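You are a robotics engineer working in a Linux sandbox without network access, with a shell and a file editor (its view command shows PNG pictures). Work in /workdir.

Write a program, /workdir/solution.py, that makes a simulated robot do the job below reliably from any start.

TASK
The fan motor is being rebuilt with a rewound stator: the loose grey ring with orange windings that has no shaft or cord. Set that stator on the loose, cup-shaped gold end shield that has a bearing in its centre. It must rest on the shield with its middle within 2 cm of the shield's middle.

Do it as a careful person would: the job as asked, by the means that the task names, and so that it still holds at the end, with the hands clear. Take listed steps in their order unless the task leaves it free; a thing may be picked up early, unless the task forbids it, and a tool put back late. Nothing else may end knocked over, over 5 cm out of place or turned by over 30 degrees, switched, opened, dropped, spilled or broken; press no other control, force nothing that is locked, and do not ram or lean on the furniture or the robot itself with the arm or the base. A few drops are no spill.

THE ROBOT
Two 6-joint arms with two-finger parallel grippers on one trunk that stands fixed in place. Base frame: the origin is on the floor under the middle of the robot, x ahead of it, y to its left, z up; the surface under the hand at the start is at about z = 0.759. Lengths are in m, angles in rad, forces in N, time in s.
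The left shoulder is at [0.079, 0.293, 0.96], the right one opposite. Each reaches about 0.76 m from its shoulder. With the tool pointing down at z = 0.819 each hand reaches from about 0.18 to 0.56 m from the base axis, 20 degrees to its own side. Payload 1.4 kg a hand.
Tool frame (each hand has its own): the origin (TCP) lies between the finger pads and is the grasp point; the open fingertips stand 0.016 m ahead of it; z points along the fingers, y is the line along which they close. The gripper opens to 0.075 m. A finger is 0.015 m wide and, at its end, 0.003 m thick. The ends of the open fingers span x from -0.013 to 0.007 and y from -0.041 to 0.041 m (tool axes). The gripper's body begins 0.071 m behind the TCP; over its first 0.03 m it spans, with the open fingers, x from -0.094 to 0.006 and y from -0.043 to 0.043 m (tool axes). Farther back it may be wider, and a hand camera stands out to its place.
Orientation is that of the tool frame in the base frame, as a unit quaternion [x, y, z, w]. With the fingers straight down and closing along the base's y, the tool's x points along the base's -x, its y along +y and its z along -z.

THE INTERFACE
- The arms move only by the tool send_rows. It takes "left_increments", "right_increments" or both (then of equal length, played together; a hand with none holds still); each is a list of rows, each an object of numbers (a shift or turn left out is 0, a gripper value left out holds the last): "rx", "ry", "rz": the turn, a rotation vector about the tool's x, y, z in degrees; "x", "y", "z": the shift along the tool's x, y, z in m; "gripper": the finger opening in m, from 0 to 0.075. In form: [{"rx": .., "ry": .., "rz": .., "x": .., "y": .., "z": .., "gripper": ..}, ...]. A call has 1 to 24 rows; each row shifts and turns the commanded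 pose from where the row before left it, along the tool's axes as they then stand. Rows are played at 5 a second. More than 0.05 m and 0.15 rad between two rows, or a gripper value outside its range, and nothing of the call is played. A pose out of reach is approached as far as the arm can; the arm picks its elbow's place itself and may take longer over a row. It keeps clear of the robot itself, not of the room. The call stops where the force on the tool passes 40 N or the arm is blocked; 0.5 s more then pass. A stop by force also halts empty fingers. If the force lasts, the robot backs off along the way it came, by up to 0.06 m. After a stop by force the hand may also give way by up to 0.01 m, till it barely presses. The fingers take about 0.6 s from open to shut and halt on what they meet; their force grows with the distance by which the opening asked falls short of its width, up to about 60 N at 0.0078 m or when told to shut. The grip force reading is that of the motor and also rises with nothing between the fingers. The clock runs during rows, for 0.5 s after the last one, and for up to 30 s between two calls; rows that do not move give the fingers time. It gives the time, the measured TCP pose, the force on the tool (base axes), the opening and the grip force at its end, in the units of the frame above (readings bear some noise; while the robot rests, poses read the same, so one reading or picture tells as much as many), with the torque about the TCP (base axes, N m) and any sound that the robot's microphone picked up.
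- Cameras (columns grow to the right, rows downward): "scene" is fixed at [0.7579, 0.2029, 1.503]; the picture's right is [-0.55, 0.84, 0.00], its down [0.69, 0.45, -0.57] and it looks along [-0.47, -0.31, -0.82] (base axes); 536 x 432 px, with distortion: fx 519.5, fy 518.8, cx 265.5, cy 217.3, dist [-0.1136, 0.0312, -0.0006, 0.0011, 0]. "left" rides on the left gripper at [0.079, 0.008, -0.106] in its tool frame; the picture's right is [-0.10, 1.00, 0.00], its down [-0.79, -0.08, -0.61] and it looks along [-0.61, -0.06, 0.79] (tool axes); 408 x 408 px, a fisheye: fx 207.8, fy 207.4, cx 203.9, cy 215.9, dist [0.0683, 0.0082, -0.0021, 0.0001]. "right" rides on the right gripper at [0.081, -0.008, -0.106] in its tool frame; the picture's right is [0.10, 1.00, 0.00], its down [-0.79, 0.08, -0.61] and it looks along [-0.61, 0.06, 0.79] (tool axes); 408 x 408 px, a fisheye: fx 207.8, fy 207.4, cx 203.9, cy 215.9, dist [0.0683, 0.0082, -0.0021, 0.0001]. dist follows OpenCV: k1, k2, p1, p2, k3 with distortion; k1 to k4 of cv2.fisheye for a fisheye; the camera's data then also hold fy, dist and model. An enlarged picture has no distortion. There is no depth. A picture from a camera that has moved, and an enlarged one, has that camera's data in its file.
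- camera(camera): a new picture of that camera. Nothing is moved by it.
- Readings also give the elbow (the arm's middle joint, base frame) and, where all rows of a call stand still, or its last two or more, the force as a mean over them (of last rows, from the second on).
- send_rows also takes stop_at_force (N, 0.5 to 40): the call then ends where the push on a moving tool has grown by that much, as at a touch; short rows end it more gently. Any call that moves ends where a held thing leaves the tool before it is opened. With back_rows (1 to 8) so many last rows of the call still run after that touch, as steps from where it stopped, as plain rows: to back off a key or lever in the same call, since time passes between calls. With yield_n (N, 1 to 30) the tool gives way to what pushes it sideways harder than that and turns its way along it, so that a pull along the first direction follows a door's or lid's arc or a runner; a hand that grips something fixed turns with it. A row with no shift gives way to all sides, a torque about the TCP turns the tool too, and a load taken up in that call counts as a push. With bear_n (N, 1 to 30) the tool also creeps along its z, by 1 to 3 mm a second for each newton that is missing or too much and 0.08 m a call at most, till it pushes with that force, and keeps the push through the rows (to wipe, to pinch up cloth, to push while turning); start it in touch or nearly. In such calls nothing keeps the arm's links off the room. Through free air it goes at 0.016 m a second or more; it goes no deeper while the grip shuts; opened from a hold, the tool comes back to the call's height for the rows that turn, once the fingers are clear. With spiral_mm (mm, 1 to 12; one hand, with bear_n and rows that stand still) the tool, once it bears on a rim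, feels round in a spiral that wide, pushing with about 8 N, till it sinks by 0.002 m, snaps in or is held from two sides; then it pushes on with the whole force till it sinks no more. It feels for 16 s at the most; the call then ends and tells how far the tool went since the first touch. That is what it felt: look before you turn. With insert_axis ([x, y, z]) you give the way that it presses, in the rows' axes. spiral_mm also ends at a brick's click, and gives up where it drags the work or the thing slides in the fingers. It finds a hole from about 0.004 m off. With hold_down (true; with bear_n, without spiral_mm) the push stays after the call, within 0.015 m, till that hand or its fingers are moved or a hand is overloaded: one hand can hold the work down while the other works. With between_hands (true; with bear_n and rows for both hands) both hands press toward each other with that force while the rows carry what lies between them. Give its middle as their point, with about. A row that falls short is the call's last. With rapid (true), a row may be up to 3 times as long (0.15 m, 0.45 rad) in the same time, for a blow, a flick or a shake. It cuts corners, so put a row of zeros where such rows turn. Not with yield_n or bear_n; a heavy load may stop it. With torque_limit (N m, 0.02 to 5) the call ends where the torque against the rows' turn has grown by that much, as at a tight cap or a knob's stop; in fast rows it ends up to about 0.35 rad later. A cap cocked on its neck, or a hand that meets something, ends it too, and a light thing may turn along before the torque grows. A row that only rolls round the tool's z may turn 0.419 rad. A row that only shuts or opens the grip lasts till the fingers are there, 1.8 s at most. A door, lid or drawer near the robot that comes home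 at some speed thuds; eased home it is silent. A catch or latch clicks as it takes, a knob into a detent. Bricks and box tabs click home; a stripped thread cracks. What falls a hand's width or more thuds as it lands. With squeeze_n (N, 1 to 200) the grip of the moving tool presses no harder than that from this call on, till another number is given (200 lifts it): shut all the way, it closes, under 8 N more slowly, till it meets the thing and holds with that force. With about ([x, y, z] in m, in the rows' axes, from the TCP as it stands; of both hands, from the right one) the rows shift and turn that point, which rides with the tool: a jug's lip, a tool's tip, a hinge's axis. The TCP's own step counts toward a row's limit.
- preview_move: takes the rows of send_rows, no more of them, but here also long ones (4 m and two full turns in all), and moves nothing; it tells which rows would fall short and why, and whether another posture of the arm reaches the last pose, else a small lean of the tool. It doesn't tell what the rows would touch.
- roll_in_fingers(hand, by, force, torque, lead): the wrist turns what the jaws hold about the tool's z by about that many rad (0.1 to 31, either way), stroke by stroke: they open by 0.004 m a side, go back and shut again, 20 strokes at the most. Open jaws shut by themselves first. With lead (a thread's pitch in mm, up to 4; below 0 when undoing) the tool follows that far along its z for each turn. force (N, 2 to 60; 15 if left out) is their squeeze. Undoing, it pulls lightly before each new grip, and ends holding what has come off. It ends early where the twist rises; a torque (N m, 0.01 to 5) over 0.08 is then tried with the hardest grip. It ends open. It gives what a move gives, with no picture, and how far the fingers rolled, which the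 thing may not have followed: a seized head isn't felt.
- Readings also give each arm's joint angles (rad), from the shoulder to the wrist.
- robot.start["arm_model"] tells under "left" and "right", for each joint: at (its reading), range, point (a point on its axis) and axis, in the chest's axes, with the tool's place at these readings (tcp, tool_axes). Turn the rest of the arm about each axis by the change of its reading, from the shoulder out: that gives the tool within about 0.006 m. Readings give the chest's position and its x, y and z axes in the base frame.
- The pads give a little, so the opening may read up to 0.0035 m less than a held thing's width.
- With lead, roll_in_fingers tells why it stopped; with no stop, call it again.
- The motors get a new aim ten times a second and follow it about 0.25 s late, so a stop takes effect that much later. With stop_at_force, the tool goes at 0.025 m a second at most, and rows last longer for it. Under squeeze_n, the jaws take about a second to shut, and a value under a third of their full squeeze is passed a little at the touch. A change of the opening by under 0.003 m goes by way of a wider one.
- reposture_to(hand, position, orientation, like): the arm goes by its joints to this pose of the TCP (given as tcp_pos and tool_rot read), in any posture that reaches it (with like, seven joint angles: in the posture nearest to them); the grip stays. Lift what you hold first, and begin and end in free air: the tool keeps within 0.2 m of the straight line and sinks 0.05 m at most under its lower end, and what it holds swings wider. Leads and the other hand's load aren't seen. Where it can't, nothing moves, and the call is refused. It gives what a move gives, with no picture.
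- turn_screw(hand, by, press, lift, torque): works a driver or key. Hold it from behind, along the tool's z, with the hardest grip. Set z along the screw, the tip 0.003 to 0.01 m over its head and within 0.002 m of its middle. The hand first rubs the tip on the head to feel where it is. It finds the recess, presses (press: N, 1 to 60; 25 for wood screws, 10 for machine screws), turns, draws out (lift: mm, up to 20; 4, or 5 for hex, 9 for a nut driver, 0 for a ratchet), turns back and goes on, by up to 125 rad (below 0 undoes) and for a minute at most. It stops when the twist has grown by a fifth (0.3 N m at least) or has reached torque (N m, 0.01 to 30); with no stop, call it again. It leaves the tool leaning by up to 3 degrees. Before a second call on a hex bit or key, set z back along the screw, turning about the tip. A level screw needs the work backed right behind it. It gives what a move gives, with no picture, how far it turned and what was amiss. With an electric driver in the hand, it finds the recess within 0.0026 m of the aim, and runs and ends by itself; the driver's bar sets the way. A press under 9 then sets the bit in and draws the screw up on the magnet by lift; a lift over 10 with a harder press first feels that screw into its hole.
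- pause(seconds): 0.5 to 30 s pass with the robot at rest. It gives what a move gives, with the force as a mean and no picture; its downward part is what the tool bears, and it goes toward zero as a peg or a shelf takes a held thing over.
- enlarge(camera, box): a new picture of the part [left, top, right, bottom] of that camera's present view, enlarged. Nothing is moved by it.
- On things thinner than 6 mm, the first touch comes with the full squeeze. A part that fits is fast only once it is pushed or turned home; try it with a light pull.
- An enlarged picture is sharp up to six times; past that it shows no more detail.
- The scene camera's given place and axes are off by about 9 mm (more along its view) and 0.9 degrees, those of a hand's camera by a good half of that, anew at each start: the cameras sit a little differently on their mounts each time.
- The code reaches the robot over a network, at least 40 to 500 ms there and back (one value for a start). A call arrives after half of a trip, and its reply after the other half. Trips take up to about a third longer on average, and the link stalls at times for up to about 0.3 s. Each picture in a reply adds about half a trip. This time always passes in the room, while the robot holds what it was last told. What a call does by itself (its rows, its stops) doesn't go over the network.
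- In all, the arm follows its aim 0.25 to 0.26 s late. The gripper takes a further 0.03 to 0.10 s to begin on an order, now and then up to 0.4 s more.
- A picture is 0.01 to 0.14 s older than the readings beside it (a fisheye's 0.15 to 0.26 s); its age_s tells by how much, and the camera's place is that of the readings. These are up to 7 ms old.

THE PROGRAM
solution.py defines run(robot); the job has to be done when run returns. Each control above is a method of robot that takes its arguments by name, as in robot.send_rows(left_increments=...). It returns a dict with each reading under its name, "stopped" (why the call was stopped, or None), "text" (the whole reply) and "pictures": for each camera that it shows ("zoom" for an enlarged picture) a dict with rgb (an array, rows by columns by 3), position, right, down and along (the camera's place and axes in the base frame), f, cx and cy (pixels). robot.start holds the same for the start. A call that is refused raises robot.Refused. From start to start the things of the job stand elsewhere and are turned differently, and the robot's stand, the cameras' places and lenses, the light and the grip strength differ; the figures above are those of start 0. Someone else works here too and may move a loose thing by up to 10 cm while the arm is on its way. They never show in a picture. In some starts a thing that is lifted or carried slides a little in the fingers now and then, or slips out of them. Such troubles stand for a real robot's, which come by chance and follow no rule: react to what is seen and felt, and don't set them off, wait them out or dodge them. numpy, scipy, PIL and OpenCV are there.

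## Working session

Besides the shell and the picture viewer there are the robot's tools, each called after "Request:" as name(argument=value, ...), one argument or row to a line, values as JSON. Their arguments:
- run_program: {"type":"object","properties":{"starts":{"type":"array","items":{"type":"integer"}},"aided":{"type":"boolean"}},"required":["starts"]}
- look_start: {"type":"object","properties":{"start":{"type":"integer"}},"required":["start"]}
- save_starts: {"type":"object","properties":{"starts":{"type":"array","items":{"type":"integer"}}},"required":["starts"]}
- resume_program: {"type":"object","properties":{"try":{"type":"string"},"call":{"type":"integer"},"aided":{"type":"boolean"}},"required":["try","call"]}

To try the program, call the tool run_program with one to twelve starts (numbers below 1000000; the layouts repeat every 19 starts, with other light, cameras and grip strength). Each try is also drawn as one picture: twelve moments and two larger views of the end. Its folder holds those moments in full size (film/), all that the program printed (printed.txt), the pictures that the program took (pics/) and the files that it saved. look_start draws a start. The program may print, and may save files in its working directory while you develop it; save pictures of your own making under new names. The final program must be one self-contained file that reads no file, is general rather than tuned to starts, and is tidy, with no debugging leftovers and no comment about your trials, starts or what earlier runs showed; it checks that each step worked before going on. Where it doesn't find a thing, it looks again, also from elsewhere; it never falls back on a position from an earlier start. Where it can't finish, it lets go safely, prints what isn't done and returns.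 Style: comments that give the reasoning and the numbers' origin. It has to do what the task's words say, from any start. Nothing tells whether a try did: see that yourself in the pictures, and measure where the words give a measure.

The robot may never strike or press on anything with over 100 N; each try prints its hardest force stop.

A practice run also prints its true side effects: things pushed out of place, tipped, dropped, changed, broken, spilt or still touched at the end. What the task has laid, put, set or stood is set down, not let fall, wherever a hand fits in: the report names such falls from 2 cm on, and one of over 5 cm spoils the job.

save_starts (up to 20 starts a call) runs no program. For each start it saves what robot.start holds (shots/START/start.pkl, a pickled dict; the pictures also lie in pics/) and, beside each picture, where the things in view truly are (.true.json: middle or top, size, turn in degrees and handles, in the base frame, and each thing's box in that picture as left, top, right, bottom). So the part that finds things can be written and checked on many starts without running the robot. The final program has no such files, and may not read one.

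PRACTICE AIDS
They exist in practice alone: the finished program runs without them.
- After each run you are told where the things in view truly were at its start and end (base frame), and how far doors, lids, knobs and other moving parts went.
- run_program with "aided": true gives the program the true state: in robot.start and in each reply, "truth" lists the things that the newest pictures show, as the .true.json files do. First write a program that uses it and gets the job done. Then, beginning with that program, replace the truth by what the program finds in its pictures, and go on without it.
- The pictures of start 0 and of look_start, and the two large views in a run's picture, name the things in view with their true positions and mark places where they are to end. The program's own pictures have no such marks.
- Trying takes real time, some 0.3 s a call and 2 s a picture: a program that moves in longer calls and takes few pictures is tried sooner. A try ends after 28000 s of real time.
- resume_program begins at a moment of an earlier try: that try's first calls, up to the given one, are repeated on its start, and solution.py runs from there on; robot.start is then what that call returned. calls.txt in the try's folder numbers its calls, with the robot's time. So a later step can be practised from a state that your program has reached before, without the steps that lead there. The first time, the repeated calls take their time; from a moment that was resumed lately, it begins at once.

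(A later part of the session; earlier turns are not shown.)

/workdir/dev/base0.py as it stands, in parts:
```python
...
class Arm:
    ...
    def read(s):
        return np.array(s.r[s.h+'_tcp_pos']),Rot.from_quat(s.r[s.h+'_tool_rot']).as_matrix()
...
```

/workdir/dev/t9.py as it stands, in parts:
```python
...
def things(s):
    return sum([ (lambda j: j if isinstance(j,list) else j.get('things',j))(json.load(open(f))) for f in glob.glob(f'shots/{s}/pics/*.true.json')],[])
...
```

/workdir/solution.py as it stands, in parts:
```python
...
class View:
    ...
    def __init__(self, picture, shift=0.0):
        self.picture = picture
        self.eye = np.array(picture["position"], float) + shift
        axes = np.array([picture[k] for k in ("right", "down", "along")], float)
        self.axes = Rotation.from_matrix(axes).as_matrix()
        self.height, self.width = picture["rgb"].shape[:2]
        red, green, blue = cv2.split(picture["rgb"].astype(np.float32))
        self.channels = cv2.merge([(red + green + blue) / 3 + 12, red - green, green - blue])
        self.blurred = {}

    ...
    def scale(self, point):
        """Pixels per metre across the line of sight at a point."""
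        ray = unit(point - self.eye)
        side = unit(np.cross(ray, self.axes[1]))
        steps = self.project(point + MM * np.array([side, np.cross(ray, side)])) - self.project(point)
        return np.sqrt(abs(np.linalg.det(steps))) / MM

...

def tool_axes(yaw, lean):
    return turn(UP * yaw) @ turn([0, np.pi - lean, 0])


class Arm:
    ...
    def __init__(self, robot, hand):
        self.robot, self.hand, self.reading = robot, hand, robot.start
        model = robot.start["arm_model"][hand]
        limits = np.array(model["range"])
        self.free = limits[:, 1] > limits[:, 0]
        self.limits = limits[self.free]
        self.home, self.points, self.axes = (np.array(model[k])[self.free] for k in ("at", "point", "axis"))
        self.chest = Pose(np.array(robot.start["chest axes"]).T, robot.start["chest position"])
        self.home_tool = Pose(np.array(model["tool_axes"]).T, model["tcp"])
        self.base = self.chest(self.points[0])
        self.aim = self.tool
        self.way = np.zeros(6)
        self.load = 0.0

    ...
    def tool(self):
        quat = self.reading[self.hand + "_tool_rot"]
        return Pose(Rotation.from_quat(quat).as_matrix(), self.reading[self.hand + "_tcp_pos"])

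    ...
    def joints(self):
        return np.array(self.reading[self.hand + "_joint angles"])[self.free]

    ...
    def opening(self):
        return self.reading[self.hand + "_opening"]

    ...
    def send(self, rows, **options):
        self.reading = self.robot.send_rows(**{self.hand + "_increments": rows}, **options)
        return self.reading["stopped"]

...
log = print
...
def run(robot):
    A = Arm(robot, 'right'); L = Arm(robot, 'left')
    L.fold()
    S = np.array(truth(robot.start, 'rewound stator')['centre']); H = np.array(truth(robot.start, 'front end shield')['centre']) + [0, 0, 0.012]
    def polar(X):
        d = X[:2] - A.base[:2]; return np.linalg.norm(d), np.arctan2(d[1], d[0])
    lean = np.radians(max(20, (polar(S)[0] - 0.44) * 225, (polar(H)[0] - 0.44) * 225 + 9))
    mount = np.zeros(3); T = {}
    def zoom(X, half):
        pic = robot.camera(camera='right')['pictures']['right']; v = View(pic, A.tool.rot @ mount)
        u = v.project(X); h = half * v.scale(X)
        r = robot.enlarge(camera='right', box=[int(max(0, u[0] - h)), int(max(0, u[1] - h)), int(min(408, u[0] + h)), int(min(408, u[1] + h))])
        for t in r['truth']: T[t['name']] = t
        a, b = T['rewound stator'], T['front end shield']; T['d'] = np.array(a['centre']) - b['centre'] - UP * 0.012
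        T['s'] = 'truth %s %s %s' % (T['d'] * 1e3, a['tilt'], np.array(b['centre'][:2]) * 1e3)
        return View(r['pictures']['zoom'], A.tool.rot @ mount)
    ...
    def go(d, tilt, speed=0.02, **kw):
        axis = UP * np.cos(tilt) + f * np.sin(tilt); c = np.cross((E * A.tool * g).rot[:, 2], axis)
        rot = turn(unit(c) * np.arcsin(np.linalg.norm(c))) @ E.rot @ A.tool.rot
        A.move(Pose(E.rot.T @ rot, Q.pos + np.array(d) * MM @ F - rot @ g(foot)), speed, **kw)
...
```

```bash
mkdir -p /workdir/src; cd /workdir; cat > src/a_vision.py <<'E'
"""Set the rewound stator on the loose end shield of the fan motor.

Both parts are spotted by colour and then measured by fitting edge models to enlarged pictures.
The arm is soft and its readings are some degrees off, so every fine move is steered by what the
hand's own camera sees: fingers, stator and shield in one picture, relative to each other.
The stator is pinched by its upper winding, carried low, and its lower winding is let into the
shield's cup until the iron stack lies on the flange.

Lengths are in m and angles in rad, in the base frame unless said otherwise. The parts' sizes were
measured in enlarged pictures.
"""
from functools import partial

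import cv2
import numpy as np
from scipy.spatial.transform import Rotation

MM = 0.001
DEG = np.pi / 180
UP = np.array([0.0, 0.0, 1.0])
BENCH_Z = 0.759  # From the robot's description; only the first, coarse search leans on it.


class Setback(Exception):
    """A step did not work out; the job lets go safely and takes it up afresh."""


# ---------------------------------------------------------------- Geometry

def turn(vector):
    return Rotation.from_rotvec(vector).as_matrix()


def rotvec(matrix):
    return Rotation.from_matrix(matrix).as_rotvec()


def unit(v):
    return v / (np.linalg.norm(v, axis=-1, keepdims=True) + 1e-12)


def heading(yaw):
    return np.array([np.cos(yaw), np.sin(yaw), 0.0])


def level_distance(a, b):
    return np.linalg.norm((a - b)[..., :2], axis=-1)


def angle_between(a, b):
    return np.arctan2(np.linalg.norm(np.cross(a, b)), a @ b)


def swing(a, b):
    """The shortest rotation that takes direction a to direction b."""
    return turn(unit(np.cross(a, b)) * angle_between(a, b))


class Pose:
    """A rigid placement; called with points, it maps them out of its own frame."""

    def __init__(self, rot, pos):
        self.rot, self.pos = np.array(rot, float), np.array(pos, float)
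        self.axis = self.rot[:, 2]

    def __call__(self, points):
        return points @ self.rot.T + self.pos

    def __mul__(self, other):
        return Pose(self.rot @ other.rot, self(other.pos))

    def __sub__(self, other):
        """The shift and the rotation vector that lead from the other pose to this one."""
        return np.r_[self.pos - other.pos, rotvec(self.rot @ other.rot.T)]

    def local(self, points):
        return (points - self.pos) @ self.rot

    def inverse(self):
        return Pose(self.rot.T, -self.pos @ self.rot)

    def nudged(self, delta):
        return Pose(turn(delta[3:]) @ self.rot, self.pos + delta[:3])

    def raised(self, height):
        return Pose(self.rot, self.pos + height * UP)


# ---------------------------------------------------------------- Edge models

# What the picture does on crossing an edge to the right of its tangent.
ANY, LIGHTER, DARKER, LESS_RED = range(4)


def circle(radius, z, count, centre=(0.0, 0.0)):
    angle = (np.arange(count) + 0.5) * 2 * np.pi / count
    out = np.stack([np.cos(angle), np.sin(angle), 0 * angle], -1)
    return out * radius + [*centre, z], np.cross(UP, out)


def straight(x, ys, z):
    return np.stack([0 * ys + x, ys, 0 * ys + z], -1), np.tile([0.0, 1.0, 0.0], (len(ys), 1))


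def four_times(points, tangents):
    turns = [turn(UP * k * np.pi / 2) for k in range(4)]
    return np.vstack([points @ t.T for t in turns]), np.vstack([tangents @ t.T for t in turns])


def bundle(curves):
    """Join (points, tangents, kind, weight) curves into four arrays with one row a point."""
    points, tangents, kinds, weights = zip(*[
        (p, t, np.full(len(p), kind), np.full(len(p), weight)) for p, t, kind, weight in curves])
    return np.vstack(points), np.vstack(tangents), np.hstack(kinds), np.hstack(weights)


def screened(solid, points, eye, slack):
    """Which points have the solid, grown by slack, between them and the eye."""
    steps = np.geomspace(1, 140, 40)[:, None, None] * MM
    return solid.contains(points + steps * unit(eye - points), slack).any(0)


class Stator:
    """A square iron stack with rounded corners and a ring of winding on either face.

    The origin is its middle and z its axis; it looks the same either way up.
    """
    name = "stator"
    REST = 23 * MM  # Height of the origin over what it stands on.
    FLAT, CORNER, STACK, BORE = 36.5 * MM, 44 * MM, 7 * MM, 21.2 * MM
    HOLE_AT, HOLE = 28 * MM, 2.25 * MM
    COIL_R, COIL_Z, COIL_WIDE, COIL_HIGH = 27.4 * MM, 16.3 * MM, 4.5 * MM, 6.7 * MM
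    FOOT = -REST * UP  # The middle of the lower winding's underside.

    def contains(self, p, slack):
        r, z = np.hypot(p[..., 0], p[..., 1]), abs(p[..., 2])
        stack = ((abs(p[..., :2]).max(-1) < self.FLAT + slack) & (r < self.CORNER + slack)
                 & (r > self.BORE - slack) & (z < self.STACK + slack))
        coil = np.hypot((r - self.COIL_R) / (self.COIL_WIDE + slack),
                        np.maximum(z - self.COIL_Z, 0) / (self.COIL_HIGH + slack)) < 1
        return stack | coil

    def coil_outline(self, eye):
        """The two lines along which the sight grazes the upper winding's oval section."""
        middle, along = circle(self.COIL_R, self.COIL_Z, 64)
        out, ray = np.cross(along, UP), eye - middle
        phase = np.arctan2(ray[:, 2] / self.COIL_HIGH, (ray * out).sum(1) / self.COIL_WIDE)
        for side in (1, -1):
            angle = (phase - side * np.pi / 2)[:, None]
            yield (middle + out * self.COIL_WIDE * np.cos(angle) + UP * self.COIL_HIGH * np.sin(angle),
                   side * along)

    def edges(self, eye):
        # The winding is lumpy, so it counts for less than the iron's crisp edges.
        curves = [(*line, LESS_RED, 0.3) for line in self.coil_outline(eye)]
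        arc, along = circle(self.CORNER, 0.0, 120)
        corner = abs(arc).max(1) < self.FLAT - 0.5 * MM
        for z in (self.STACK, -self.STACK):
            curves.append((*four_times(*straight(self.FLAT, np.linspace(-20, 20, 17) * MM, z)), ANY, 1.0))
            curves.append((arc[corner] + z * UP, along[corner], ANY, 0.6))
        curves.append((*four_times(*circle(self.HOLE, self.STACK, 10, [self.HOLE_AT] * 2)), LIGHTER, 1.0))
        curves.append((*circle(self.BORE, -self.STACK, 48), ANY, 0.6))
        model = bundle(curves)
        seen = ~screened(self, model[0], eye, -0.4 * MM)
        return [column[seen] for column in model]


class Shield:
    """A cup with a square flange and a bearing in its floor; the origin is the middle of its mouth."""
    name = "end shield"
    REST = 24 * MM
    FLAT, ROUND, RIM, SHEET = 35.9 * MM, 16.1 * MM, 34.3 * MM, 1.5 * MM
    NOTCH = 10 * MM  # Half the width of the cut-outs in the sides, which the model leaves out.
    HOLE_AT, HOLE = 27.8 * MM, 1.8 * MM
    BEARING_Z = -15.7 * MM
    BEARING = ((3.9 * MM, 12, LIGHTER), (5.8 * MM, 24, DARKER), (9 * MM, 32, LIGHTER))  # Bore, race, seal.

    def edges(self, eye):
        curves = [(*circle(r, self.BEARING_Z, count), kind, 1.0) for r, count, kind in self.BEARING]
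        rim, along = circle(self.RIM, 0.0, 96)
        whole = abs(rim[:, :2]).min(1) > self.NOTCH
        curves.append((rim[whole], along[whole], ANY, 0.7))
        inset = self.FLAT - self.ROUND
        half = np.linspace(self.NOTCH, inset, 7)
        side, arc = straight(self.FLAT, np.r_[half, -half], 0.0), circle(self.ROUND, 0.0, 44, [inset] * 2)
        outline, along = four_times(*(np.vstack([s, a[:11]]) for s, a in zip(side, arc)))
        curves.append((outline, along, ANY, 1.0))
        facing = (np.cross(along, UP) * unit(eye - outline)).sum(1) > 0.3
        curves.append((outline[facing] - self.SHEET * UP, along[facing], ANY, 0.7))
        curves.append((*four_times(*circle(self.HOLE, 0.0, 8, [self.HOLE_AT] * 2)), ANY, 0.7))
        model = bundle(curves)
        # The bearing shows only through the cup's mouth.
        points = model[0]
        at_mouth = points - (eye - points) * (points[:, 2] / (eye[2] - points[:, 2] + 1e-9))[:, None]
        seen = (points[:, 2] > self.BEARING_Z) | (np.hypot(*at_mouth.T[:2]) < self.RIM)
        return [column[seen] for column in model]


class Fingers:
    """The two tapering fingers, in the tool frame."""
    TIP = np.array([6, 0, 16]) * MM  # The corner of the pads that is nearest the camera.
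    OUTLINE = np.array([[-22, 0, -13], [-10.6, 0, 0], [0, 0, 0], [0, 2.9, 0], [0, 7.75, -26.4]]) * MM

    def __init__(self, opening):
        self.tip = self.TIP + [0, opening / 2, 0]

    def contains(self, p, slack):
        # The slopes are those of the outline's first and last stretch.
        x, y, back = p[..., 0] - self.tip[0], abs(p[..., 1]) - self.tip[1], self.tip[2] - p[..., 2]
        return ((back > -slack) & (x < slack) & (x > -10.6 * MM - 0.88 * back - slack)
                & (y > -slack) & (y < 2.9 * MM + 0.18 * back + slack))

    def edges(self, eye):
        curves = []
        for side in (1, -1):
            corners = (self.OUTLINE + self.tip) * [1, side, 1]
            for a, b, count in zip(corners, corners[1:], (8, 8, 5, 12)):
                share = np.linspace(0.15, 0.85, count)[:, None]
                curves.append((a + share * (b - a), np.tile(unit(b - a), (count, 1)), ANY, 1.0))
        return bundle(curves)


STATOR, SHIELD = Stator(), Shield()


# ---------------------------------------------------------------- Pictures

class View:
    """A picture, the camera's pose, and the solids known to stand in front of things."""

    def __init__(self, picture, camera, screens=()):
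        self.picture, self.camera, self.eye = picture, camera, camera.pos
        self.screens = list(screens)
        self.size = np.array(picture["rgb"].shape[1::-1])
        red, green, blue = cv2.split(picture["rgb"].astype(np.float32))
        # Brightness, redness, yellowness. Contrasts are divided by the first; the 12 grey levels
        # added to it keep the grain of dark places from counting as edges.
        self.channels = cv2.merge([(red + green + blue) / 3 + 12, red - green, green - blue])
        self.blurred = {}

    def project(self, points):
        x, y, z = np.moveaxis(self.camera.local(points), -1, 0)
        lens = self.picture
        model, k = lens.get("model"), lens.get("dist")
        if model == "fisheye":
            r = np.hypot(x, y) + 1e-12
            angle = np.minimum(np.arctan2(r, z), np.pi / 2)
            scale = angle * np.polyval([*k[::-1], 1], angle ** 2) / r
            a, b = x * scale, y * scale
        else:
            a, b = x / np.maximum(z, MM), y / np.maximum(z, MM)
            if model == "radial":
                r2 = np.minimum(a * a + b * b, 1.0)  # The polynomial folds back far outside the picture.
                scale = 1 + k[0] * r2 + k[1] * r2 ** 2 + k[4] * r2 ** 3
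                a, b = (a * scale + 2 * k[2] * a * b + k[3] * (r2 + 2 * a * a),
                        b * scale + 2 * k[3] * a * b + k[2] * (r2 + 2 * b * b))
        return np.stack([lens["cx"] + lens["f"] * a, lens["cy"] + lens.get("fy", lens["f"]) * b], -1)

    def covers(self, uv):
        return ((uv >= 4) & (uv <= self.size - 5)).all(-1)

    def sample(self, uv, blur=0.7):
        if blur not in self.blurred:
            self.blurred[blur] = cv2.GaussianBlur(self.channels, (0, 0), blur)
        where = np.clip(uv.reshape(len(uv), -1, 2), -1e4, 1e4).astype(np.float32)
        values = cv2.remap(self.blurred[blur], where, None, cv2.INTER_LINEAR, borderMode=cv2.BORDER_REPLICATE)
        return values.reshape(uv.shape[:-1] + (3,))

    def sight_axes(self, point):
        """Two directions across the line of sight to a point, and the one along it."""
        ray = unit(point - self.eye)
        side = unit(np.cross(ray, self.camera.rot[:, 1]))
        return np.array([side, np.cross(ray, side), ray])

    def scale(self, point):
        """Pixels per metre across the line of sight at a point."""
        steps = self.project(point + MM * self.sight_axes(point)[:2]) - self.project(point)
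        return np.sqrt(abs(np.linalg.det(steps))) / MM

    def plan(self, centre, half, step):
        """The picture laid out on a level square: its points, their values, and which are in view."""
        count = round(half / step)
        grid = np.arange(-count, count + 1) * step
        points = centre + np.stack(np.broadcast_arrays(grid[:, None], grid[None, :], 0.0), -1)
        uv = self.project(points)
        return points, self.sample(uv), self.covers(uv)

    def edges(self, part, pose):
        """The part's visible edge points with their pixel places, tangents, normals, kinds, weights."""
        points, tangents, kinds, weights = part.edges(pose.local(self.eye))
        placed = pose(points)
        uv = self.project(placed)
        seen = self.covers(uv)
        for solid, place in self.screens:
            seen &= ~screened(solid, place.local(placed), place.local(self.eye), MM)
        along = unit(self.project(pose(points + 0.1 * MM * tangents)) - uv)
        normal = np.stack([-along[:, 1], along[:, 0]], -1)
        return [column[seen] for column in (points, uv, along, normal, kinds, weights)]


# ---------------------------------------------------------------- Fitting a model to a picture

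FEWEST_POINTS = 30  # Five for each of a pose's six unknowns.
SPREADS = np.array([2, 2, 1.5, 1.2, 0.9, 0.7, 0.5, 0.5]) * MM  # How far edges are sought, round by round.
# A fit's score is the mean merit of its edge points, from 0 to 1. A model laid on the wrong place
# picks up some 0.3 to 0.4 from the texture; a right one has 0.5 to 0.7.
TRUSTED = 0.45


def edge_strength(jump, kinds):
    choices = [np.linalg.norm(jump, axis=-1), jump[..., 0], -jump[..., 0], -jump[..., 1]]
    return np.maximum(np.choose(kinds[:, None], choices), 0)


def nearest_edges(view, edges, scale, spread):
    """For each model point, how many pixels along its normal the best edge lies, and its merit."""
    _, uv, along, normal, kinds, _ = edges
    step = max(0.5, 0.15 * MM * scale)
    count = int(np.ceil(2.5 * spread / step)) + 3
    offsets = np.arange(-count, count + 1) * step
    line = uv[:, None] + offsets[None, :, None] * normal[:, None]
    values = sum(view.sample(line + k * 0.5 * MM * scale * along[:, None]) for k in (-1, 0, 1)) / 3
    strength = edge_strength(values[:, 4:] - values[:, :-4], kinds) / values[..., 0].mean(1, keepdims=True)
    before, here, after, offsets = strength[:, :-2], strength[:, 1:-1], strength[:, 2:], offsets[3:-3]
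    # Merit levels off above 12 % contrast, so that glints do not outweigh plain edges.
    merit = ((here >= before) & (here > after)) * here / (here + 0.12) * np.exp(-0.5 * (offsets / spread) ** 2)
    best = np.arange(len(merit)), merit.argmax(1)
    bend = np.minimum(before[best] - 2 * here[best] + after[best], -1e-6)
    fraction = np.clip(0.5 * (before[best] - after[best]) / bend, -0.5, 0.5)
    return offsets[best[1]] + fraction * step, merit[best]


def fit(view, part, start, slack=0.06):
    """Draw the model onto the picture's edges by robust least squares; gives score and pose.

    A weak spring (20 mm, slack rad) holds it to the start in what the picture does not tell.
    """
    pose, spring = start, np.diag(np.repeat([20 * MM, slack], 3) ** -2.0)
    for spread in (*SPREADS, None):
        edges = view.edges(part, pose)
        points, uv, _, normal, _, weights = edges
        if len(points) < FEWEST_POINTS:
            return 0.0, pose
        scale = view.scale(pose.pos)
        pixels = max((spread or 0.4 * MM) * scale, 0.7)
        miss, merit = nearest_edges(view, edges, scale, pixels)
        if spread is None:
            return float(np.average(merit, weights=weights)), pose
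        jacobian = np.stack([((view.project(pose.nudged(1e-5 * d)(points)) - uv) * normal).sum(1) / 1e-5
                             for d in np.eye(6)], 1)
        delta = np.zeros(6)
        for _ in range(4):
            w = weights * merit / (pixels ** 2 + 4 * (miss - jacobian @ delta) ** 2)
            delta = np.linalg.solve(jacobian.T @ (w[:, None] * jacobian) + spring,
                                    jacobian.T @ (w * miss) - spring @ (pose - start))
        pose = pose.nudged(delta)


def scan(view, part, pose, across, depth):
    """Shift the model, unturned, over a grid across and along the sight; gives the best merit and pose."""
    step = 1.5 * MM  # Within the first of SPREADS, so that a fit can take over.
    edges = view.edges(part, pose)
    if len(edges[0]) < FEWEST_POINTS:
        return 0.0, pose
    points, _, _, normal, kinds, weights = (column[::1 + len(column) // 150] for column in edges)
    sideways = np.arange(-round(across / step), round(across / step) + 1) * step
    grid = np.stack(np.meshgrid(sideways, sideways, np.linspace(-depth, depth, 7)), -1).reshape(-1, 3)
    shifts = grid @ view.sight_axes(pose.pos)
    uv = view.project(pose(points)[:, None] + shifts)
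    reach = max(1.0, round(0.6 * step * view.scale(pose.pos), 1))
    ahead, behind = (view.sample(uv + k * reach * normal[:, None], 0.5 * reach) for k in (1, -1))
    strength = 2 * edge_strength(ahead - behind, kinds) / (ahead + behind)[..., 0]
    merit = np.average(strength / (strength + 0.2), axis=0, weights=weights)
    return merit.max(), Pose(pose.rot, pose.pos + shifts[merit.argmax()])


def best_of(results):
    return max(results, key=lambda result: result[0])


# ---------------------------------------------------------------- Finding a part

def peaks(score, points, count, apart):
    score, found = score.copy(), []
    while len(found) < count and score.max() > 0:
        best = np.unravel_index(score.argmax(), score.shape)
        found.append((float(score[best]), points[best]))
        score[level_distance(points, points[best]) < apart] = 0
    return found


def ring_contrast(image, step, inner, outer):
    """By how much a ring (radii in mm) exceeds another one round it, at each pixel.

    Of eight sectors the second to fourth weakest count: an edge or a stripe then scores nothing,
    while a finger may cover one sector.
    """
    count = int(max(*inner, *outer) * MM / step) + 1
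    a, b = np.mgrid[-count:count + 1, -count:count + 1] * step / MM
    radius, sector = np.hypot(a, b), np.round(np.arctan2(a, b) / (np.pi / 4)) % 8
    contrasts = []
    for k in range(8):
        plus, minus = ((radius >= low) & (radius < high) & (sector == k) for low, high in (inner, outer))
        kernel = plus / plus.sum() - minus / minus.sum()
        contrasts.append(cv2.filter2D(image.astype(np.float32), -1, kernel.astype(np.float32)))
    return np.maximum(np.sort(contrasts, 0)[1:4].mean(0), 0)


def spot(view, part, near, radius, count):
    """Places within radius of a point that have the part's colour and size, the likeliest first."""
    step = 3 * MM if radius > 0.1 else 1.5 * MM
    lift = UP * (STATOR.COIL_Z if part is STATOR else SHIELD.BEARING_Z / 2)
    points, plan, in_view = view.plan(near + lift, radius + 60 * MM, step)
    red, yellow = plan[..., 1] / plan[..., 0], plan[..., 2] / plan[..., 0]
    if part is STATOR:
        score = ring_contrast(np.clip(red, -0.1, 0.6), step, (22, 32), (42, 52))
    else:
        # Yellower than the bench but not orange, and full of fine reflections, unlike paint.
        gold = np.clip(yellow, 0, 0.5) - 2 * np.maximum(red - 0.2, 0)
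        light = np.log(plan[..., 0])
        detail = np.minimum(abs(light - cv2.GaussianBlur(light, (0, 0), 4.5 * MM / step)), 0.1)
        score = np.sqrt(np.prod([ring_contrast(image, step, (10, 32), (48, 60)) for image in (gold, detail)], 0))
    return peaks(score * in_view * (level_distance(points, near) < radius), points - lift, count, 50 * MM)


def spot_bearing(view, near, radius):
    """Places for the shield that show a bearing's bright inner race between dark bore and seal."""
    step, lift = 0.4 * MM, UP * SHIELD.BEARING_Z
    points, plan, in_view = view.plan(near + lift, radius + 12 * MM, step)
    rings = np.hypot(*np.mgrid[-28:29, -28:29]) * step / MM
    kernel = 0
    for low, high, weight in ((0, 3.4, -0.3), (4.1, 5.6, 0.5), (6.2, 8.6, -0.7), (9.3, 11, 0.5)):
        band = (rings >= low) & (rings < high)
        kernel = kernel + weight * band / band.sum()
    score = cv2.filter2D(np.log(plan[..., 0]), -1, kernel.astype(np.float32))
    return peaks(score * in_view * (level_distance(points, near) < radius), points - lift, 2, 10 * MM)


def fit_any_yaw(view, part, seeds, across):
    """The best fit from these poses, each tried at all turns about its axis (the parts are square)."""
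    guesses = [scan(view, part, Pose(seed.rot @ turn(UP * yaw * DEG), seed.pos), across, 18 * MM)
               for seed in seeds for yaw in range(0, 90, 6)]
    guesses.sort(key=lambda guess: -guess[0])
    return [fit(view, part, pose) for _, pose in guesses[:5]]


def locate(view, part, guess, radius):
    """Score and pose of a part that lies within radius of a guess, turned any way about its axis."""
    def seeds(found):
        return [Pose(guess.rot, point) for _, point in found]

    fits = [(0.0, guess)]
    blob = seeds(spot(view, part, guess.pos, radius, 1)) or [guess]
    searches = [(blob, 7.5 * MM), ([guess], 12 * MM)]
    if part is SHIELD:
        searches.insert(0, (seeds(spot_bearing(view, guess.pos, radius)), 1.5 * MM))
    else:
        # After a slip it may lie askew, with one side in the cup or on its rim.
        askew = [Pose(turn(18 * DEG * heading(k * np.pi / 4)) @ guess.rot, blob[0].pos) for k in range(8)]
        searches.append((askew, 7.5 * MM))
    for poses, across in searches:
        fits += fit_any_yaw(view, part, poses, across)
        if best_of(fits)[0] > TRUSTED + 0.05:
            break
    return best_of(fits)


def track(view, part, expected):
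    """Score and pose of a part that should be within a few millimetres of where it is expected."""
    starts = expected, scan(view, part, expected, 6 * MM, 6 * MM)[1]
    best = best_of([fit(view, part, start, 0.03) for start in starts])
    if best[0] > TRUSTED + 0.05:
        return best
    return best_of([best, locate(view, part, expected, 30 * MM)])
E
cat > src/b_robot.py <<'E'


# ---------------------------------------------------------------- The robot

class Camera:
    """The scene camera, or the one that an arm carries."""

    def __init__(self, robot, name, arm=None):
        self.robot, self.name, self.arm = robot, name, arm
        self.lens = robot.start["pictures"][name]
        axes = np.array([self.lens[k] for k in ("right", "down", "along")], float).T
        self.mount = Pose(Rotation.from_matrix(axes).as_matrix(), self.lens["position"])
        if arm:
            self.mount = arm.tool.inverse() * self.mount

    def view(self, picture):
        if not self.arm:
            return View(picture, self.mount)
        return View(picture, self.arm.tool * self.mount, [(Fingers(self.arm.opening), self.arm.tool)])

    def whole(self):
        return self.view(self.robot.camera(camera=self.name)["pictures"][self.name])

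    def zoom(self, point, half):
        """An enlarged view that reaches half (m) to each side of a point; None if that is out of sight."""
        if self.arm:
            self.arm.settle()
        wide = self.view(self.lens)
        middle, reach = wide.project(point), half * wide.scale(point)
        if not wide.covers(middle):
            return None
        box = np.r_[np.maximum(middle - reach, 0), np.minimum(middle + reach, wide.size)]
        return self.view(self.robot.enlarge(camera=self.name, box=[int(v) for v in box])["pictures"]["zoom"])


def tool_axes(yaw, lean):
    """Fingers down, but leaning towards the heading yaw; they close across that heading."""
    return turn(UP * yaw) @ turn([0, np.pi - lean, 0])


class Arm:
    """One arm, aimed so that the tool, rather than the command, arrives at a goal."""
    # How far each joint trails its command by friction (rad), from sweeping it to and fro.
    FRICTION = np.array([3, 8, 6, 5, 4, 4]) * 1e-3
    # The stator's 4 N over each joint's stiffness (N m/rad): the sag per metre of lever.
    GIVE = 4.0 / np.array([80, 80, 80, 10, 10, 10])
    OPEN = 0.075

    def __init__(self, robot, hand):
        self.robot, self.hand, self.reading = robot, hand, robot.start
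        model = robot.start["arm_model"][hand]
        limits = np.array(model["range"])
        self.free = limits[:, 1] > limits[:, 0]  # The model lists a seventh joint that is fixed.
        self.limits = limits[self.free].T
        self.home, self.points, self.axes = (np.array(model[k])[self.free] for k in ("at", "point", "axis"))
        self.chest = Pose(np.array(robot.start["chest axes"]).T, robot.start["chest position"])
        self.home_tool = Pose(np.array(model["tool_axes"]).T, model["tcp"])
        self.base = self.chest(self.points[0])
        self.skew = np.eye(3)  # The tool's true axes in those that are read; see level().
        self.start = self.tool
        self.camera = Camera(robot, hand, self)
        self.folded = False
        self.reset_aim()

    def reset_aim(self):
        """Take the command to be where the arm is, as at the start or after a stop."""
        self.aim, self.way, self.rest, self.load = self.joints, np.zeros(6), np.zeros(6), 0.0

    @property
    def tool(self):
        rot = Rotation.from_quat(self.reading[self.hand + "_tool_rot"]).as_matrix()
        return Pose(rot @ self.skew, self.reading[self.hand + "_tcp_pos"])

    @property
    def joints(self):
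        return np.array(self.reading[self.hand + "_joint angles"])[self.free]

    @property
    def opening(self):
        return self.reading[self.hand + "_opening"]

    def forward(self, joints):
        """The tool's pose as the robot would read it at these joint angles, and its Jacobian."""
        pose, axes, points = self.chest, [], []
        for rot, axis, point in zip(turn(self.axes * (joints - self.home)[:, None]), self.axes, self.points):
            axes.append(pose.rot @ axis)
            points.append(pose(point))
            pose = pose * Pose(rot, point - rot @ point)
        tool = pose * self.home_tool
        return tool, np.hstack([np.cross(axes, tool.pos - np.array(points)), axes]).T

    def inverse(self, goal, joints):
        """Joint angles near the given ones that reach a goal, or None."""
        goal = Pose(goal.rot @ self.skew.T, goal.pos)
        weights = np.array([1, 1, 1, 0.2, 0.2, 0.2])  # A radian counts as the hand's length.
        for _ in range(30):
            tool, jacobian = self.forward(joints)
            miss, jacobian = weights * (goal - tool), weights[:, None] * jacobian
            if np.linalg.norm(miss) < 0.1 * MM:
                return joints
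            step = np.linalg.solve(jacobian.T @ jacobian + 1e-4 * np.eye(6), jacobian.T @ miss)
            joints = np.clip(joints + step / max(1, abs(step).max() / 0.4), *self.limits)
        return None

    def reaches(self, goal, bend):
        """Whether a goal can be had with the elbow bent by so much and no joint at its stop."""
        joints = self.inverse(goal, self.home)
        return joints is not None and joints[2] > bend and abs(joints - self.limits).min() > 0.1

    def send(self, rows):
        self.reading = self.robot.send_rows(**{self.hand + "_increments": rows})
        if self.reading["stopped"]:
            self.reset_aim()
            raise Setback(f"the {self.hand} arm was stopped: {self.reading['stopped']}")

    def shift_aim(self, aim, speed):
        """Lead the command along a straight line to the pose of these joint angles."""
        start = self.forward(self.aim)[0]
        delta = self.forward(aim)[0] - start
        # Five rows a second, each well within the limit of 0.15 rad; long moves begin and end softly.
        count = int(max(np.linalg.norm(delta[:3]) * 5 / speed, np.linalg.norm(delta[3:]) / 0.1)) + 1
        shares = np.r_[0.4, np.ones(count), 0.4] if count > 2 else np.ones(count)
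        poses = [start.nudged(delta * share) for share in np.cumsum(np.r_[0, shares]) / shares.sum()]
        steps = [before.inverse() * after for before, after in zip(poses, poses[1:])]
        rows = [dict(zip(("x", "y", "z", "rx", "ry", "rz"), np.r_[s.pos, rotvec(s.rot) / DEG].tolist()))
                for s in steps]
        for first in range(0, len(rows), 24):
            self.send(rows[first:first + 24])
        self.aim, self.folded = aim, False

    def sag(self, joints, load):
        return load * self.GIVE * self.forward(joints)[1][2]

    def move(self, goal, speed, within=None, load=None, touching=False):
        """Go to a goal in a straight line; with within (m), correct up to twice more.

        The command leads the goal by the sag under the load (1: the stator), by the friction of each
        joint in the way that it goes, and by whatever else it was last seen to trail. That rest is
        not learnt anew while touching, or each move would press harder than the one before.
        """
        load = self.load if load is None else load
        for _ in range(3 if within else 1):
            now, target = (self.inverse(pose, self.joints) for pose in (self.tool, goal))
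            if now is None or target is None:
                raise Setback(f"the {self.hand} arm does not reach where it should go")
            if not touching:
                self.rest = self.aim - now - self.sag(now, self.load) - self.way * self.FRICTION
            # Less than 1.5 mrad is within the rounding of the readings and no reason to reverse.
            self.way = np.where(abs(target - now) > 1.5e-3, np.sign(target - now), self.way)
            self.load = load
            self.shift_aim(target + self.sag(target, load) + self.way * self.FRICTION + self.rest, speed)
            miss = np.linalg.norm(goal.pos - self.tool.pos)
            if miss > 60 * MM:  # More than even a lost load accounts for: a row has fallen short.
                self.reset_aim()
                raise Setback(f"the {self.hand} arm did not get through")
            if not within or miss < within:
                return

    def relax(self):
        """Bring the command to where the arm is, so that it does not spring when it lets go."""
        self.shift_aim(self.joints, 0.03)
        self.way, self.rest, self.load = np.zeros(6), np.zeros(6), 0.0

    def grip(self, opening):
        self.send([{"gripper": opening}, {}])

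    def settle(self):
        """A fisheye's picture is up to 0.26 s old, so the arm has to have stood still that long."""
        self.reading = self.robot.pause(seconds=0.5)

    def fold(self):
        """Draw the hand up and back over the shoulder, out of the other arm's way."""
        if self.folded:
            return
        joints = np.r_[self.joints[0], -0.85, 2.15, 1.3, np.pi / 2, 0.0]
        tool, like = self.forward(joints)[0], np.zeros(len(self.free))
        like[self.free] = joints
        self.reading = self.robot.reposture_to(
            hand=self.hand, position=tool.pos.tolist(), like=like.tolist(),
            orientation=Rotation.from_matrix(tool.rot).as_quat().tolist())
        self.reset_aim()
        if self.reading["stopped"]:
            raise Setback(f"the {self.hand} arm was stopped: {self.reading['stopped']}")
        self.folded = True

    def calibrate(self):
        """Shift the camera's mount until it sees the fingers where they are; it is up to 2 cm off."""
        view = self.camera.zoom(self.tool(Fingers.TIP), 62 * MM)
        view.screens.clear()
        fingers = Fingers(self.opening)
        score, seen = fit(view, fingers, scan(view, fingers, self.tool, 13 * MM, 18 * MM)[1], 0.002)
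        if score < TRUSTED:
            raise Setback(f"the {self.hand} camera does not make out the fingers")
        mount = self.camera.mount
        self.camera.mount = Pose(mount.rot, mount.pos - self.tool.local(seen.pos))

    def level(self, seen):
        """Use a part that stands upright as a spirit level for the hand; gives the part's righted pose."""
        tool = self.tool
        self.skew = self.skew @ tool.rot.T @ swing(seen.axis, UP) @ tool.rot
        return self.tool * tool.inverse() * seen
E
cat > src/c_job.py <<'E'


# ---------------------------------------------------------------- The job

# Where the middle of the upper winding is pinched, in the tool frame. This centres it on the pads
# and leaves the fingertips 1 to 3 mm over the stack at any lean that is used.
PINCH = np.array([0, 0, 10.7]) * MM
HELD = (54 * MM, 68 * MM)  # Openings that mean the winding: 64 mm wide, less the give of the pads.
# A lean of 20 degrees keeps the gripper's body from overhanging the stator towards the booth. More
# lean reaches farther, until at 48 degrees the camera comes down to the height of the parts.
LEANS = np.array([20, 24, 28, 32, 36, 40, 44, 48, 14]) * DEG
CAMERA_MIN_X = 0.18  # The robot's own stand reaches to x = 0.14, and the camera needs 4 cm of room.
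CARRY = 38 * MM  # Height of the stator's foot: 14 mm more than the shield, yet no great fall.
BESIDE = 0.10  # At this distance the parts' corners are 1 cm apart, and the shield can be seen whole.
TILT = 9 * DEG  # For the entry; the winding's 1 mm of play in the cup allows 15 degrees.
SEATED = STATOR.STACK - STATOR.REST  # Height of the foot over the cup's mouth with the stack on the flange.
ASKEW = 8 * DEG  # A part that seems tilted by more truly is: the hand's readings err by 6 at most.
ROUNDS = 8


class Job:
    def __init__(self, robot):
        self.arms = [Arm(robot, "right"), Arm(robot, "left")]
        self.scene = Camera(robot, "scene")
        self.arm = None  # The working arm, with its lean and the heading of its tool.
        self.lean = self.yaw = 0.0
        self.stator = self.shield = None  # Their poses as last seen.
        self.grasp = None  # The stator's pose in the tool frame while it is held.
        self.bench = self.source = None  # The bench's height as the arm reads it; where the stator stood.

    # ------------------------------------------------------------ Searching

    def search(self, part, cameras):
        """The part's pose from whichever of these cameras shows it, or None."""
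        middle = np.array([0.4, 0.0, BENCH_Z + part.REST])  # 0.7 m round this covers both arms' reach.
        likely = [(strength, camera, point) for camera in cameras
                  for strength, point in spot(camera.whole(), part, middle, 0.7, 4)
                  if min(level_distance(point, arm.base) for arm in self.arms) < 0.74]
        for _, camera, point in sorted(likely, key=lambda entry: -entry[0])[:5]:
            view = camera.zoom(point, 80 * MM)
            if view:
                score, pose = locate(view, part, Pose(np.eye(3), point), 30 * MM)
                # The old motor's like parts lie on their sides, so they fail this.
                if score > TRUSTED and angle_between(pose.axis, UP) < 35 * DEG:
                    return pose
        return None

    def cameras(self):
        return [self.scene] + [arm.camera for arm in self.arms if not arm.folded]

    def find(self, part):
        """Search with empty hands: as they stand, with them out of the way, then looking about."""
        pose = self.search(part, self.cameras())
        if pose:
            return pose
        for arm in self.arms:
            arm.fold()
        pose = self.search(part, [self.scene])
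        if pose:
            return pose
        for arm in self.arms:
            for yaw in (0, -50, 50):  # A hand's starting place is known to be free; it turns there.
                arm.move(Pose(tool_axes(yaw * DEG, 10 * DEG), arm.start.pos), 0.15)
                pose = self.search(part, [arm.camera])
                if pose:
                    return pose
            arm.fold()
        raise Setback(f"the {part.name} is nowhere to be seen")

    # ------------------------------------------------------------ Choosing a posture

    @staticmethod
    def yaw_at(arm, point, leans, bend):
        """A heading at which the arm can pinch a stator at this point with these leans, or None."""
        straight_out = np.arctan2(*(point - arm.base)[1::-1])
        for aside in (0, -15, 15, -30, 30, -45, 45, -60, 60, -75, 75):
            yaw = straight_out + aside * DEG
            poses = [Pose(tool_axes(yaw, lean), point + 25 * MM * UP) for lean in leans]
            if all(pose(arm.camera.mount.pos)[0] > CAMERA_MIN_X for pose in poses):
                fine = all(arm.reaches(pose.raised(h), bend) for pose in poses for h in (0, 50 * MM))
                return yaw if fine else None
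        return None

    def choose_posture(self):
        """The arm and the least lean that serve both parts, or failing that, the stator alone.

        The tool keeps its lean while it holds the stator, less TILT at the entry. An elbow bent by
        0.8 rad has 4 cm of reach to spare for the errors of a first look; 0.4 rad has 1 cm.
        """
        stator, shield = self.stator.pos, self.shield.pos
        arms = sorted(self.arms, key=lambda arm: max(level_distance(p, arm.base) for p in (stator, shield)))
        for both, bend in ((True, 0.8), (True, 0.4), (False, 0.8), (False, 0.4)):
            for lean in LEANS:
                for arm in arms:
                    yaw = self.yaw_at(arm, stator, [lean], bend)
                    if yaw is None or both and self.yaw_at(arm, shield, [lean, lean - TILT], bend) is None:
                        continue
                    self.arm, self.lean, self.yaw = arm, lean, yaw
                    return
        raise Setback("the stator is out of reach")

    # ------------------------------------------------------------ Picking up

    def pinch_pose(self):
        rot = swing(UP, self.stator.axis) @ tool_axes(self.yaw, self.lean)
        return Pose(rot, self.stator(STATOR.COIL_Z * UP) - rot @ PINCH)

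    def see_stator(self, half, measure=track):
        """Measure the standing stator with the hand's camera; False if it is not where it was."""
        view = self.arm.camera.zoom(self.stator.pos, half)
        score, pose = measure(view, STATOR, self.stator) if view else (0.0, None)
        if score < TRUSTED:
            return False
        on_bench = level_distance(pose.pos, self.shield.pos) > 70 * MM
        self.stator = self.arm.level(pose) if on_bench and angle_between(pose.axis, UP) < ASKEW else pose
        return True

    def hover(self):
        """Bring the open hand 10 cm over the stator, following it if it has been moved."""
        for _ in range(4):
            self.choose_posture()
            for arm in self.arms:
                if arm is not self.arm:
                    arm.fold()
            over = self.stator.pos
            self.arm.move(self.pinch_pose().raised(0.10), 0.15)
            self.arm.calibrate()
            if not self.see_stator(85 * MM, partial(locate, radius=40 * MM)):
                self.stator = self.find(STATOR)
            elif level_distance(self.stator.pos, over) < 30 * MM:
                return
        raise Setback("the hand's camera does not make out the stator")

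    def pick_up(self):
        self.hover()
        arm = self.arm
        # The open fingers clear the winding by 5 mm a side: line up 3 cm over it, then go down.
        for height, tolerance in ((30 * MM, [4, 2.5, 6]), (0.0, [3, 3.5, 2])):
            for _ in range(5):
                arm.move(self.pinch_pose().raised(height), 0.05, within=2 * MM)
                if not self.see_stator(62 * MM):
                    raise Setback("the stator is no longer under the hand")
                miss = (arm.tool.pos - self.pinch_pose().raised(height).pos) @ turn(UP * self.yaw)
                if (abs(miss) < np.array(tolerance) * MM).all():
                    break
                if not height and abs(miss[1]) > 6 * MM:
                    raise Setback("the stator is not between the fingers")
            else:
                raise Setback("the hand does not settle at the stator")
        self.grasp = arm.tool.inverse() * self.stator
        self.source = self.stator(STATOR.FOOT)
        on_shield = level_distance(self.stator.pos, self.shield.pos) < 70 * MM
        self.bench = self.shield.pos[2] - SHIELD.REST if on_shield else self.source[2]
        arm.grip(0.0)
        self.see_held()
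        arm.move(arm.tool.raised(self.bench + CARRY - self.source[2]), 0.04, within=5 * MM, load=1.0)
        self.see_held()

    # ------------------------------------------------------------ Carrying

    @property
    def foot(self):
        return (self.arm.tool * self.grasp)(STATOR.FOOT)

    def feel_held(self):
        if not HELD[0] < self.arm.opening < HELD[1]:
            raise Setback("the stator is not in the fingers")

    def see_held(self, point=None, half=65 * MM):
        """Measure the stator in the fingers, where it may have slid; gives the view."""
        self.feel_held()
        arm = self.arm
        view = arm.camera.zoom((arm.tool * self.grasp).pos if point is None else point, half)
        score, pose = track(view, STATOR, arm.tool * self.grasp)
        self.feel_held()
        if score < TRUSTED:
            raise Setback("the stator cannot be made out in the fingers")
        self.grasp = arm.tool.inverse() * pose
        # The pads cover some 12 mm of the winding; half of that off, a fresh grip is safer.
        slid = np.linalg.norm(self.grasp(STATOR.COIL_Z * UP) - PINCH)
        if slid > 7 * MM or angle_between(self.grasp.axis, tool_axes(0, self.lean)[2]) > 15 * DEG:
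            raise Setback("the stator has slid in the fingers")
        view.screens.append((STATOR, pose))
        return view

    def bring(self, foot, speed, tilt=0.0, **options):
        """Move the held stator's foot to a point, level or with its far side tilted down."""
        rot = tool_axes(self.yaw, self.lean)
        rot = swing(rot @ self.grasp.axis, UP * np.cos(tilt) + heading(self.yaw) * np.sin(tilt)) @ rot
        self.arm.move(Pose(rot, foot - rot @ self.grasp(STATOR.FOOT)), speed, **options)

    def carry_to(self, point, height):
        yaw = self.yaw_at(self.arm, np.r_[point[:2], self.bench + STATOR.REST], [self.lean], 0.3)
        if yaw is None:
            raise Setback(f"the {self.arm.hand} arm does not reach the end shield")
        self.yaw = yaw
        self.bring(np.r_[point[:2], self.bench + height], 0.1, within=6 * MM)

    def carry(self):
        """Take the stator to beside the shield, until the hand's camera has measured that."""
        misses = 0
        for _ in range(10):
            way = (self.shield.pos - self.foot) * [1, 1, 0]
            # Where the held stator hides the shield, it shows from nearer by and higher up.
            short = BESIDE if misses < 2 else 0.0
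            left = np.linalg.norm(way) - short
            if left > 15 * MM:
                leg = left / np.ceil(left / 0.15)  # Short legs, so that a slip is noticed near its place.
                self.carry_to(self.foot + unit(way) * leg, CARRY if short else CARRY + 10 * MM)
            self.see_held()
            if level_distance(self.foot, self.shield.pos) > short + 25 * MM:
                continue
            view = self.arm.camera.zoom(self.shield.pos, 80 * MM)
            if view:
                view.screens.append((STATOR, self.arm.tool * self.grasp))
                score, pose = locate(view, SHIELD, self.shield, 40 * MM)
                if score > TRUSTED and angle_between(pose.axis, UP) < ASKEW:
                    self.shield = self.arm.level(pose)
                    self.bench = self.shield.pos[2] - SHIELD.REST
                    return
            pose = self.search(SHIELD, self.cameras())
            misses += not pose or level_distance(pose.pos, self.shield.pos) < 40 * MM
            self.shield = pose or self.shield
            if misses > 2:
                break
        raise Setback("the hand's camera does not make out the end shield")

    # ------------------------------------------------------------ Setting down

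    def see_both(self):
        """The foot's place from the middle of the cup's mouth, in mm: ahead, to the left, up."""
        view = self.see_held(self.shield.pos + 15 * MM * UP, 70 * MM)
        score, pose = track(view, SHIELD, self.shield)
        if score < TRUSTED or angle_between(pose.axis, UP) > ASKEW:
            return None
        self.shield = self.arm.level(pose)
        return (self.foot - self.shield.pos) @ turn(UP * self.yaw) / MM

    def step_to(self, offset, speed, tilt=TILT, **options):
        """Bring the foot to an offset like those of see_both, and see where it has got to."""
        self.bring(self.shield.pos + turn(UP * self.yaw) @ offset * MM, speed, tilt, **options)
        return self.see_both()

    def seat(self):
        """Let the lower winding into the cup; False if the shield was lost from sight.

        It has 1 mm of play, less than the arm can aim. Tilted, and 5 mm short, its far side dips
        into the mouth with room to spare; pushed ahead from there, the round wall centres it.
        """
        self.yaw = self.yaw_at(self.arm, self.shield.pos, [self.lean, self.lean - TILT], 0.3)
        if self.yaw is None:
            self.yaw = np.arctan2(*(self.foot - self.arm.base)[1::-1])
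            raise Setback(f"the {self.arm.hand} arm does not reach the end shield")
        # The tilt takes the far side 5 mm below the foot.
        self.arm.move(self.arm.tool.raised(self.shield.pos[2] + 18 * MM - self.foot[2]), 0.04)
        at = self.step_to([-5, 0, 18], 0.05)
        for _ in range(12):
            if at is None:
                return False
            if at[2] < -4 and np.hypot(*at[:2]) < 5:
                # Both sides are in: level it and let the flange take it, with 3 mm to spare.
                at = self.step_to([0, 0, SEATED / MM - 3], 0.015, 0.0, touching=True)
                if at is not None and at[2] > SEATED / MM + 2:
                    at = self.step_to([0, 0, SEATED / MM - 8], 0.015, 0.0, touching=True)
                if at is not None and at[2] < SEATED / MM + 2:
                    return True
            elif at[2] < 2 and abs(at[1]) < 2.5 and -9 < at[0] < 0:
                at = self.step_to([4, -0.5 * at[1], -8], 0.012, touching=True)
                if at is None or at[2] < -4:
                    continue
            elif 2 <= at[2] < 14 and abs(at[1]) < 1.5 and abs(at[0] + 5) < 2.5:
                at = self.step_to([-5, 0, -2], 0.02)
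                if at is None or at[2] < 2:
                    continue
            elif at[2] > 5:
                at = self.step_to([-5, 0, 10], 0.02, within=1.5 * MM)
                continue
            if at is not None:  # Caught on the rim: lift it off and line it up again.
                at = self.step_to([at[0], at[1], 11], 0.02, touching=True)
        raise Setback("the winding does not go into the cup")

    def set_on_shield(self):
        for _ in range(3):
            self.carry()
            if self.seat():
                return self.release()
            self.arm.move(self.arm.tool.raised(self.bench + CARRY - self.foot[2]), 0.03, touching=True)
        raise Setback("the end shield cannot be kept in sight")

    def set_aside(self):
        """Stand the held stator on the bench, clear of the shield, on the way that it came."""
        arm = self.arm
        if level_distance(self.foot, self.shield.pos) < BESIDE - 10 * MM:
            arm.move(arm.tool.raised(max(0, self.bench + CARRY - self.foot[2])), 0.03)
            if level_distance(self.source, self.shield.pos) > BESIDE:
                self.carry_to(self.shield.pos + BESIDE * unit((self.source - self.shield.pos) * [1, 1, 0]), CARRY)
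            else:
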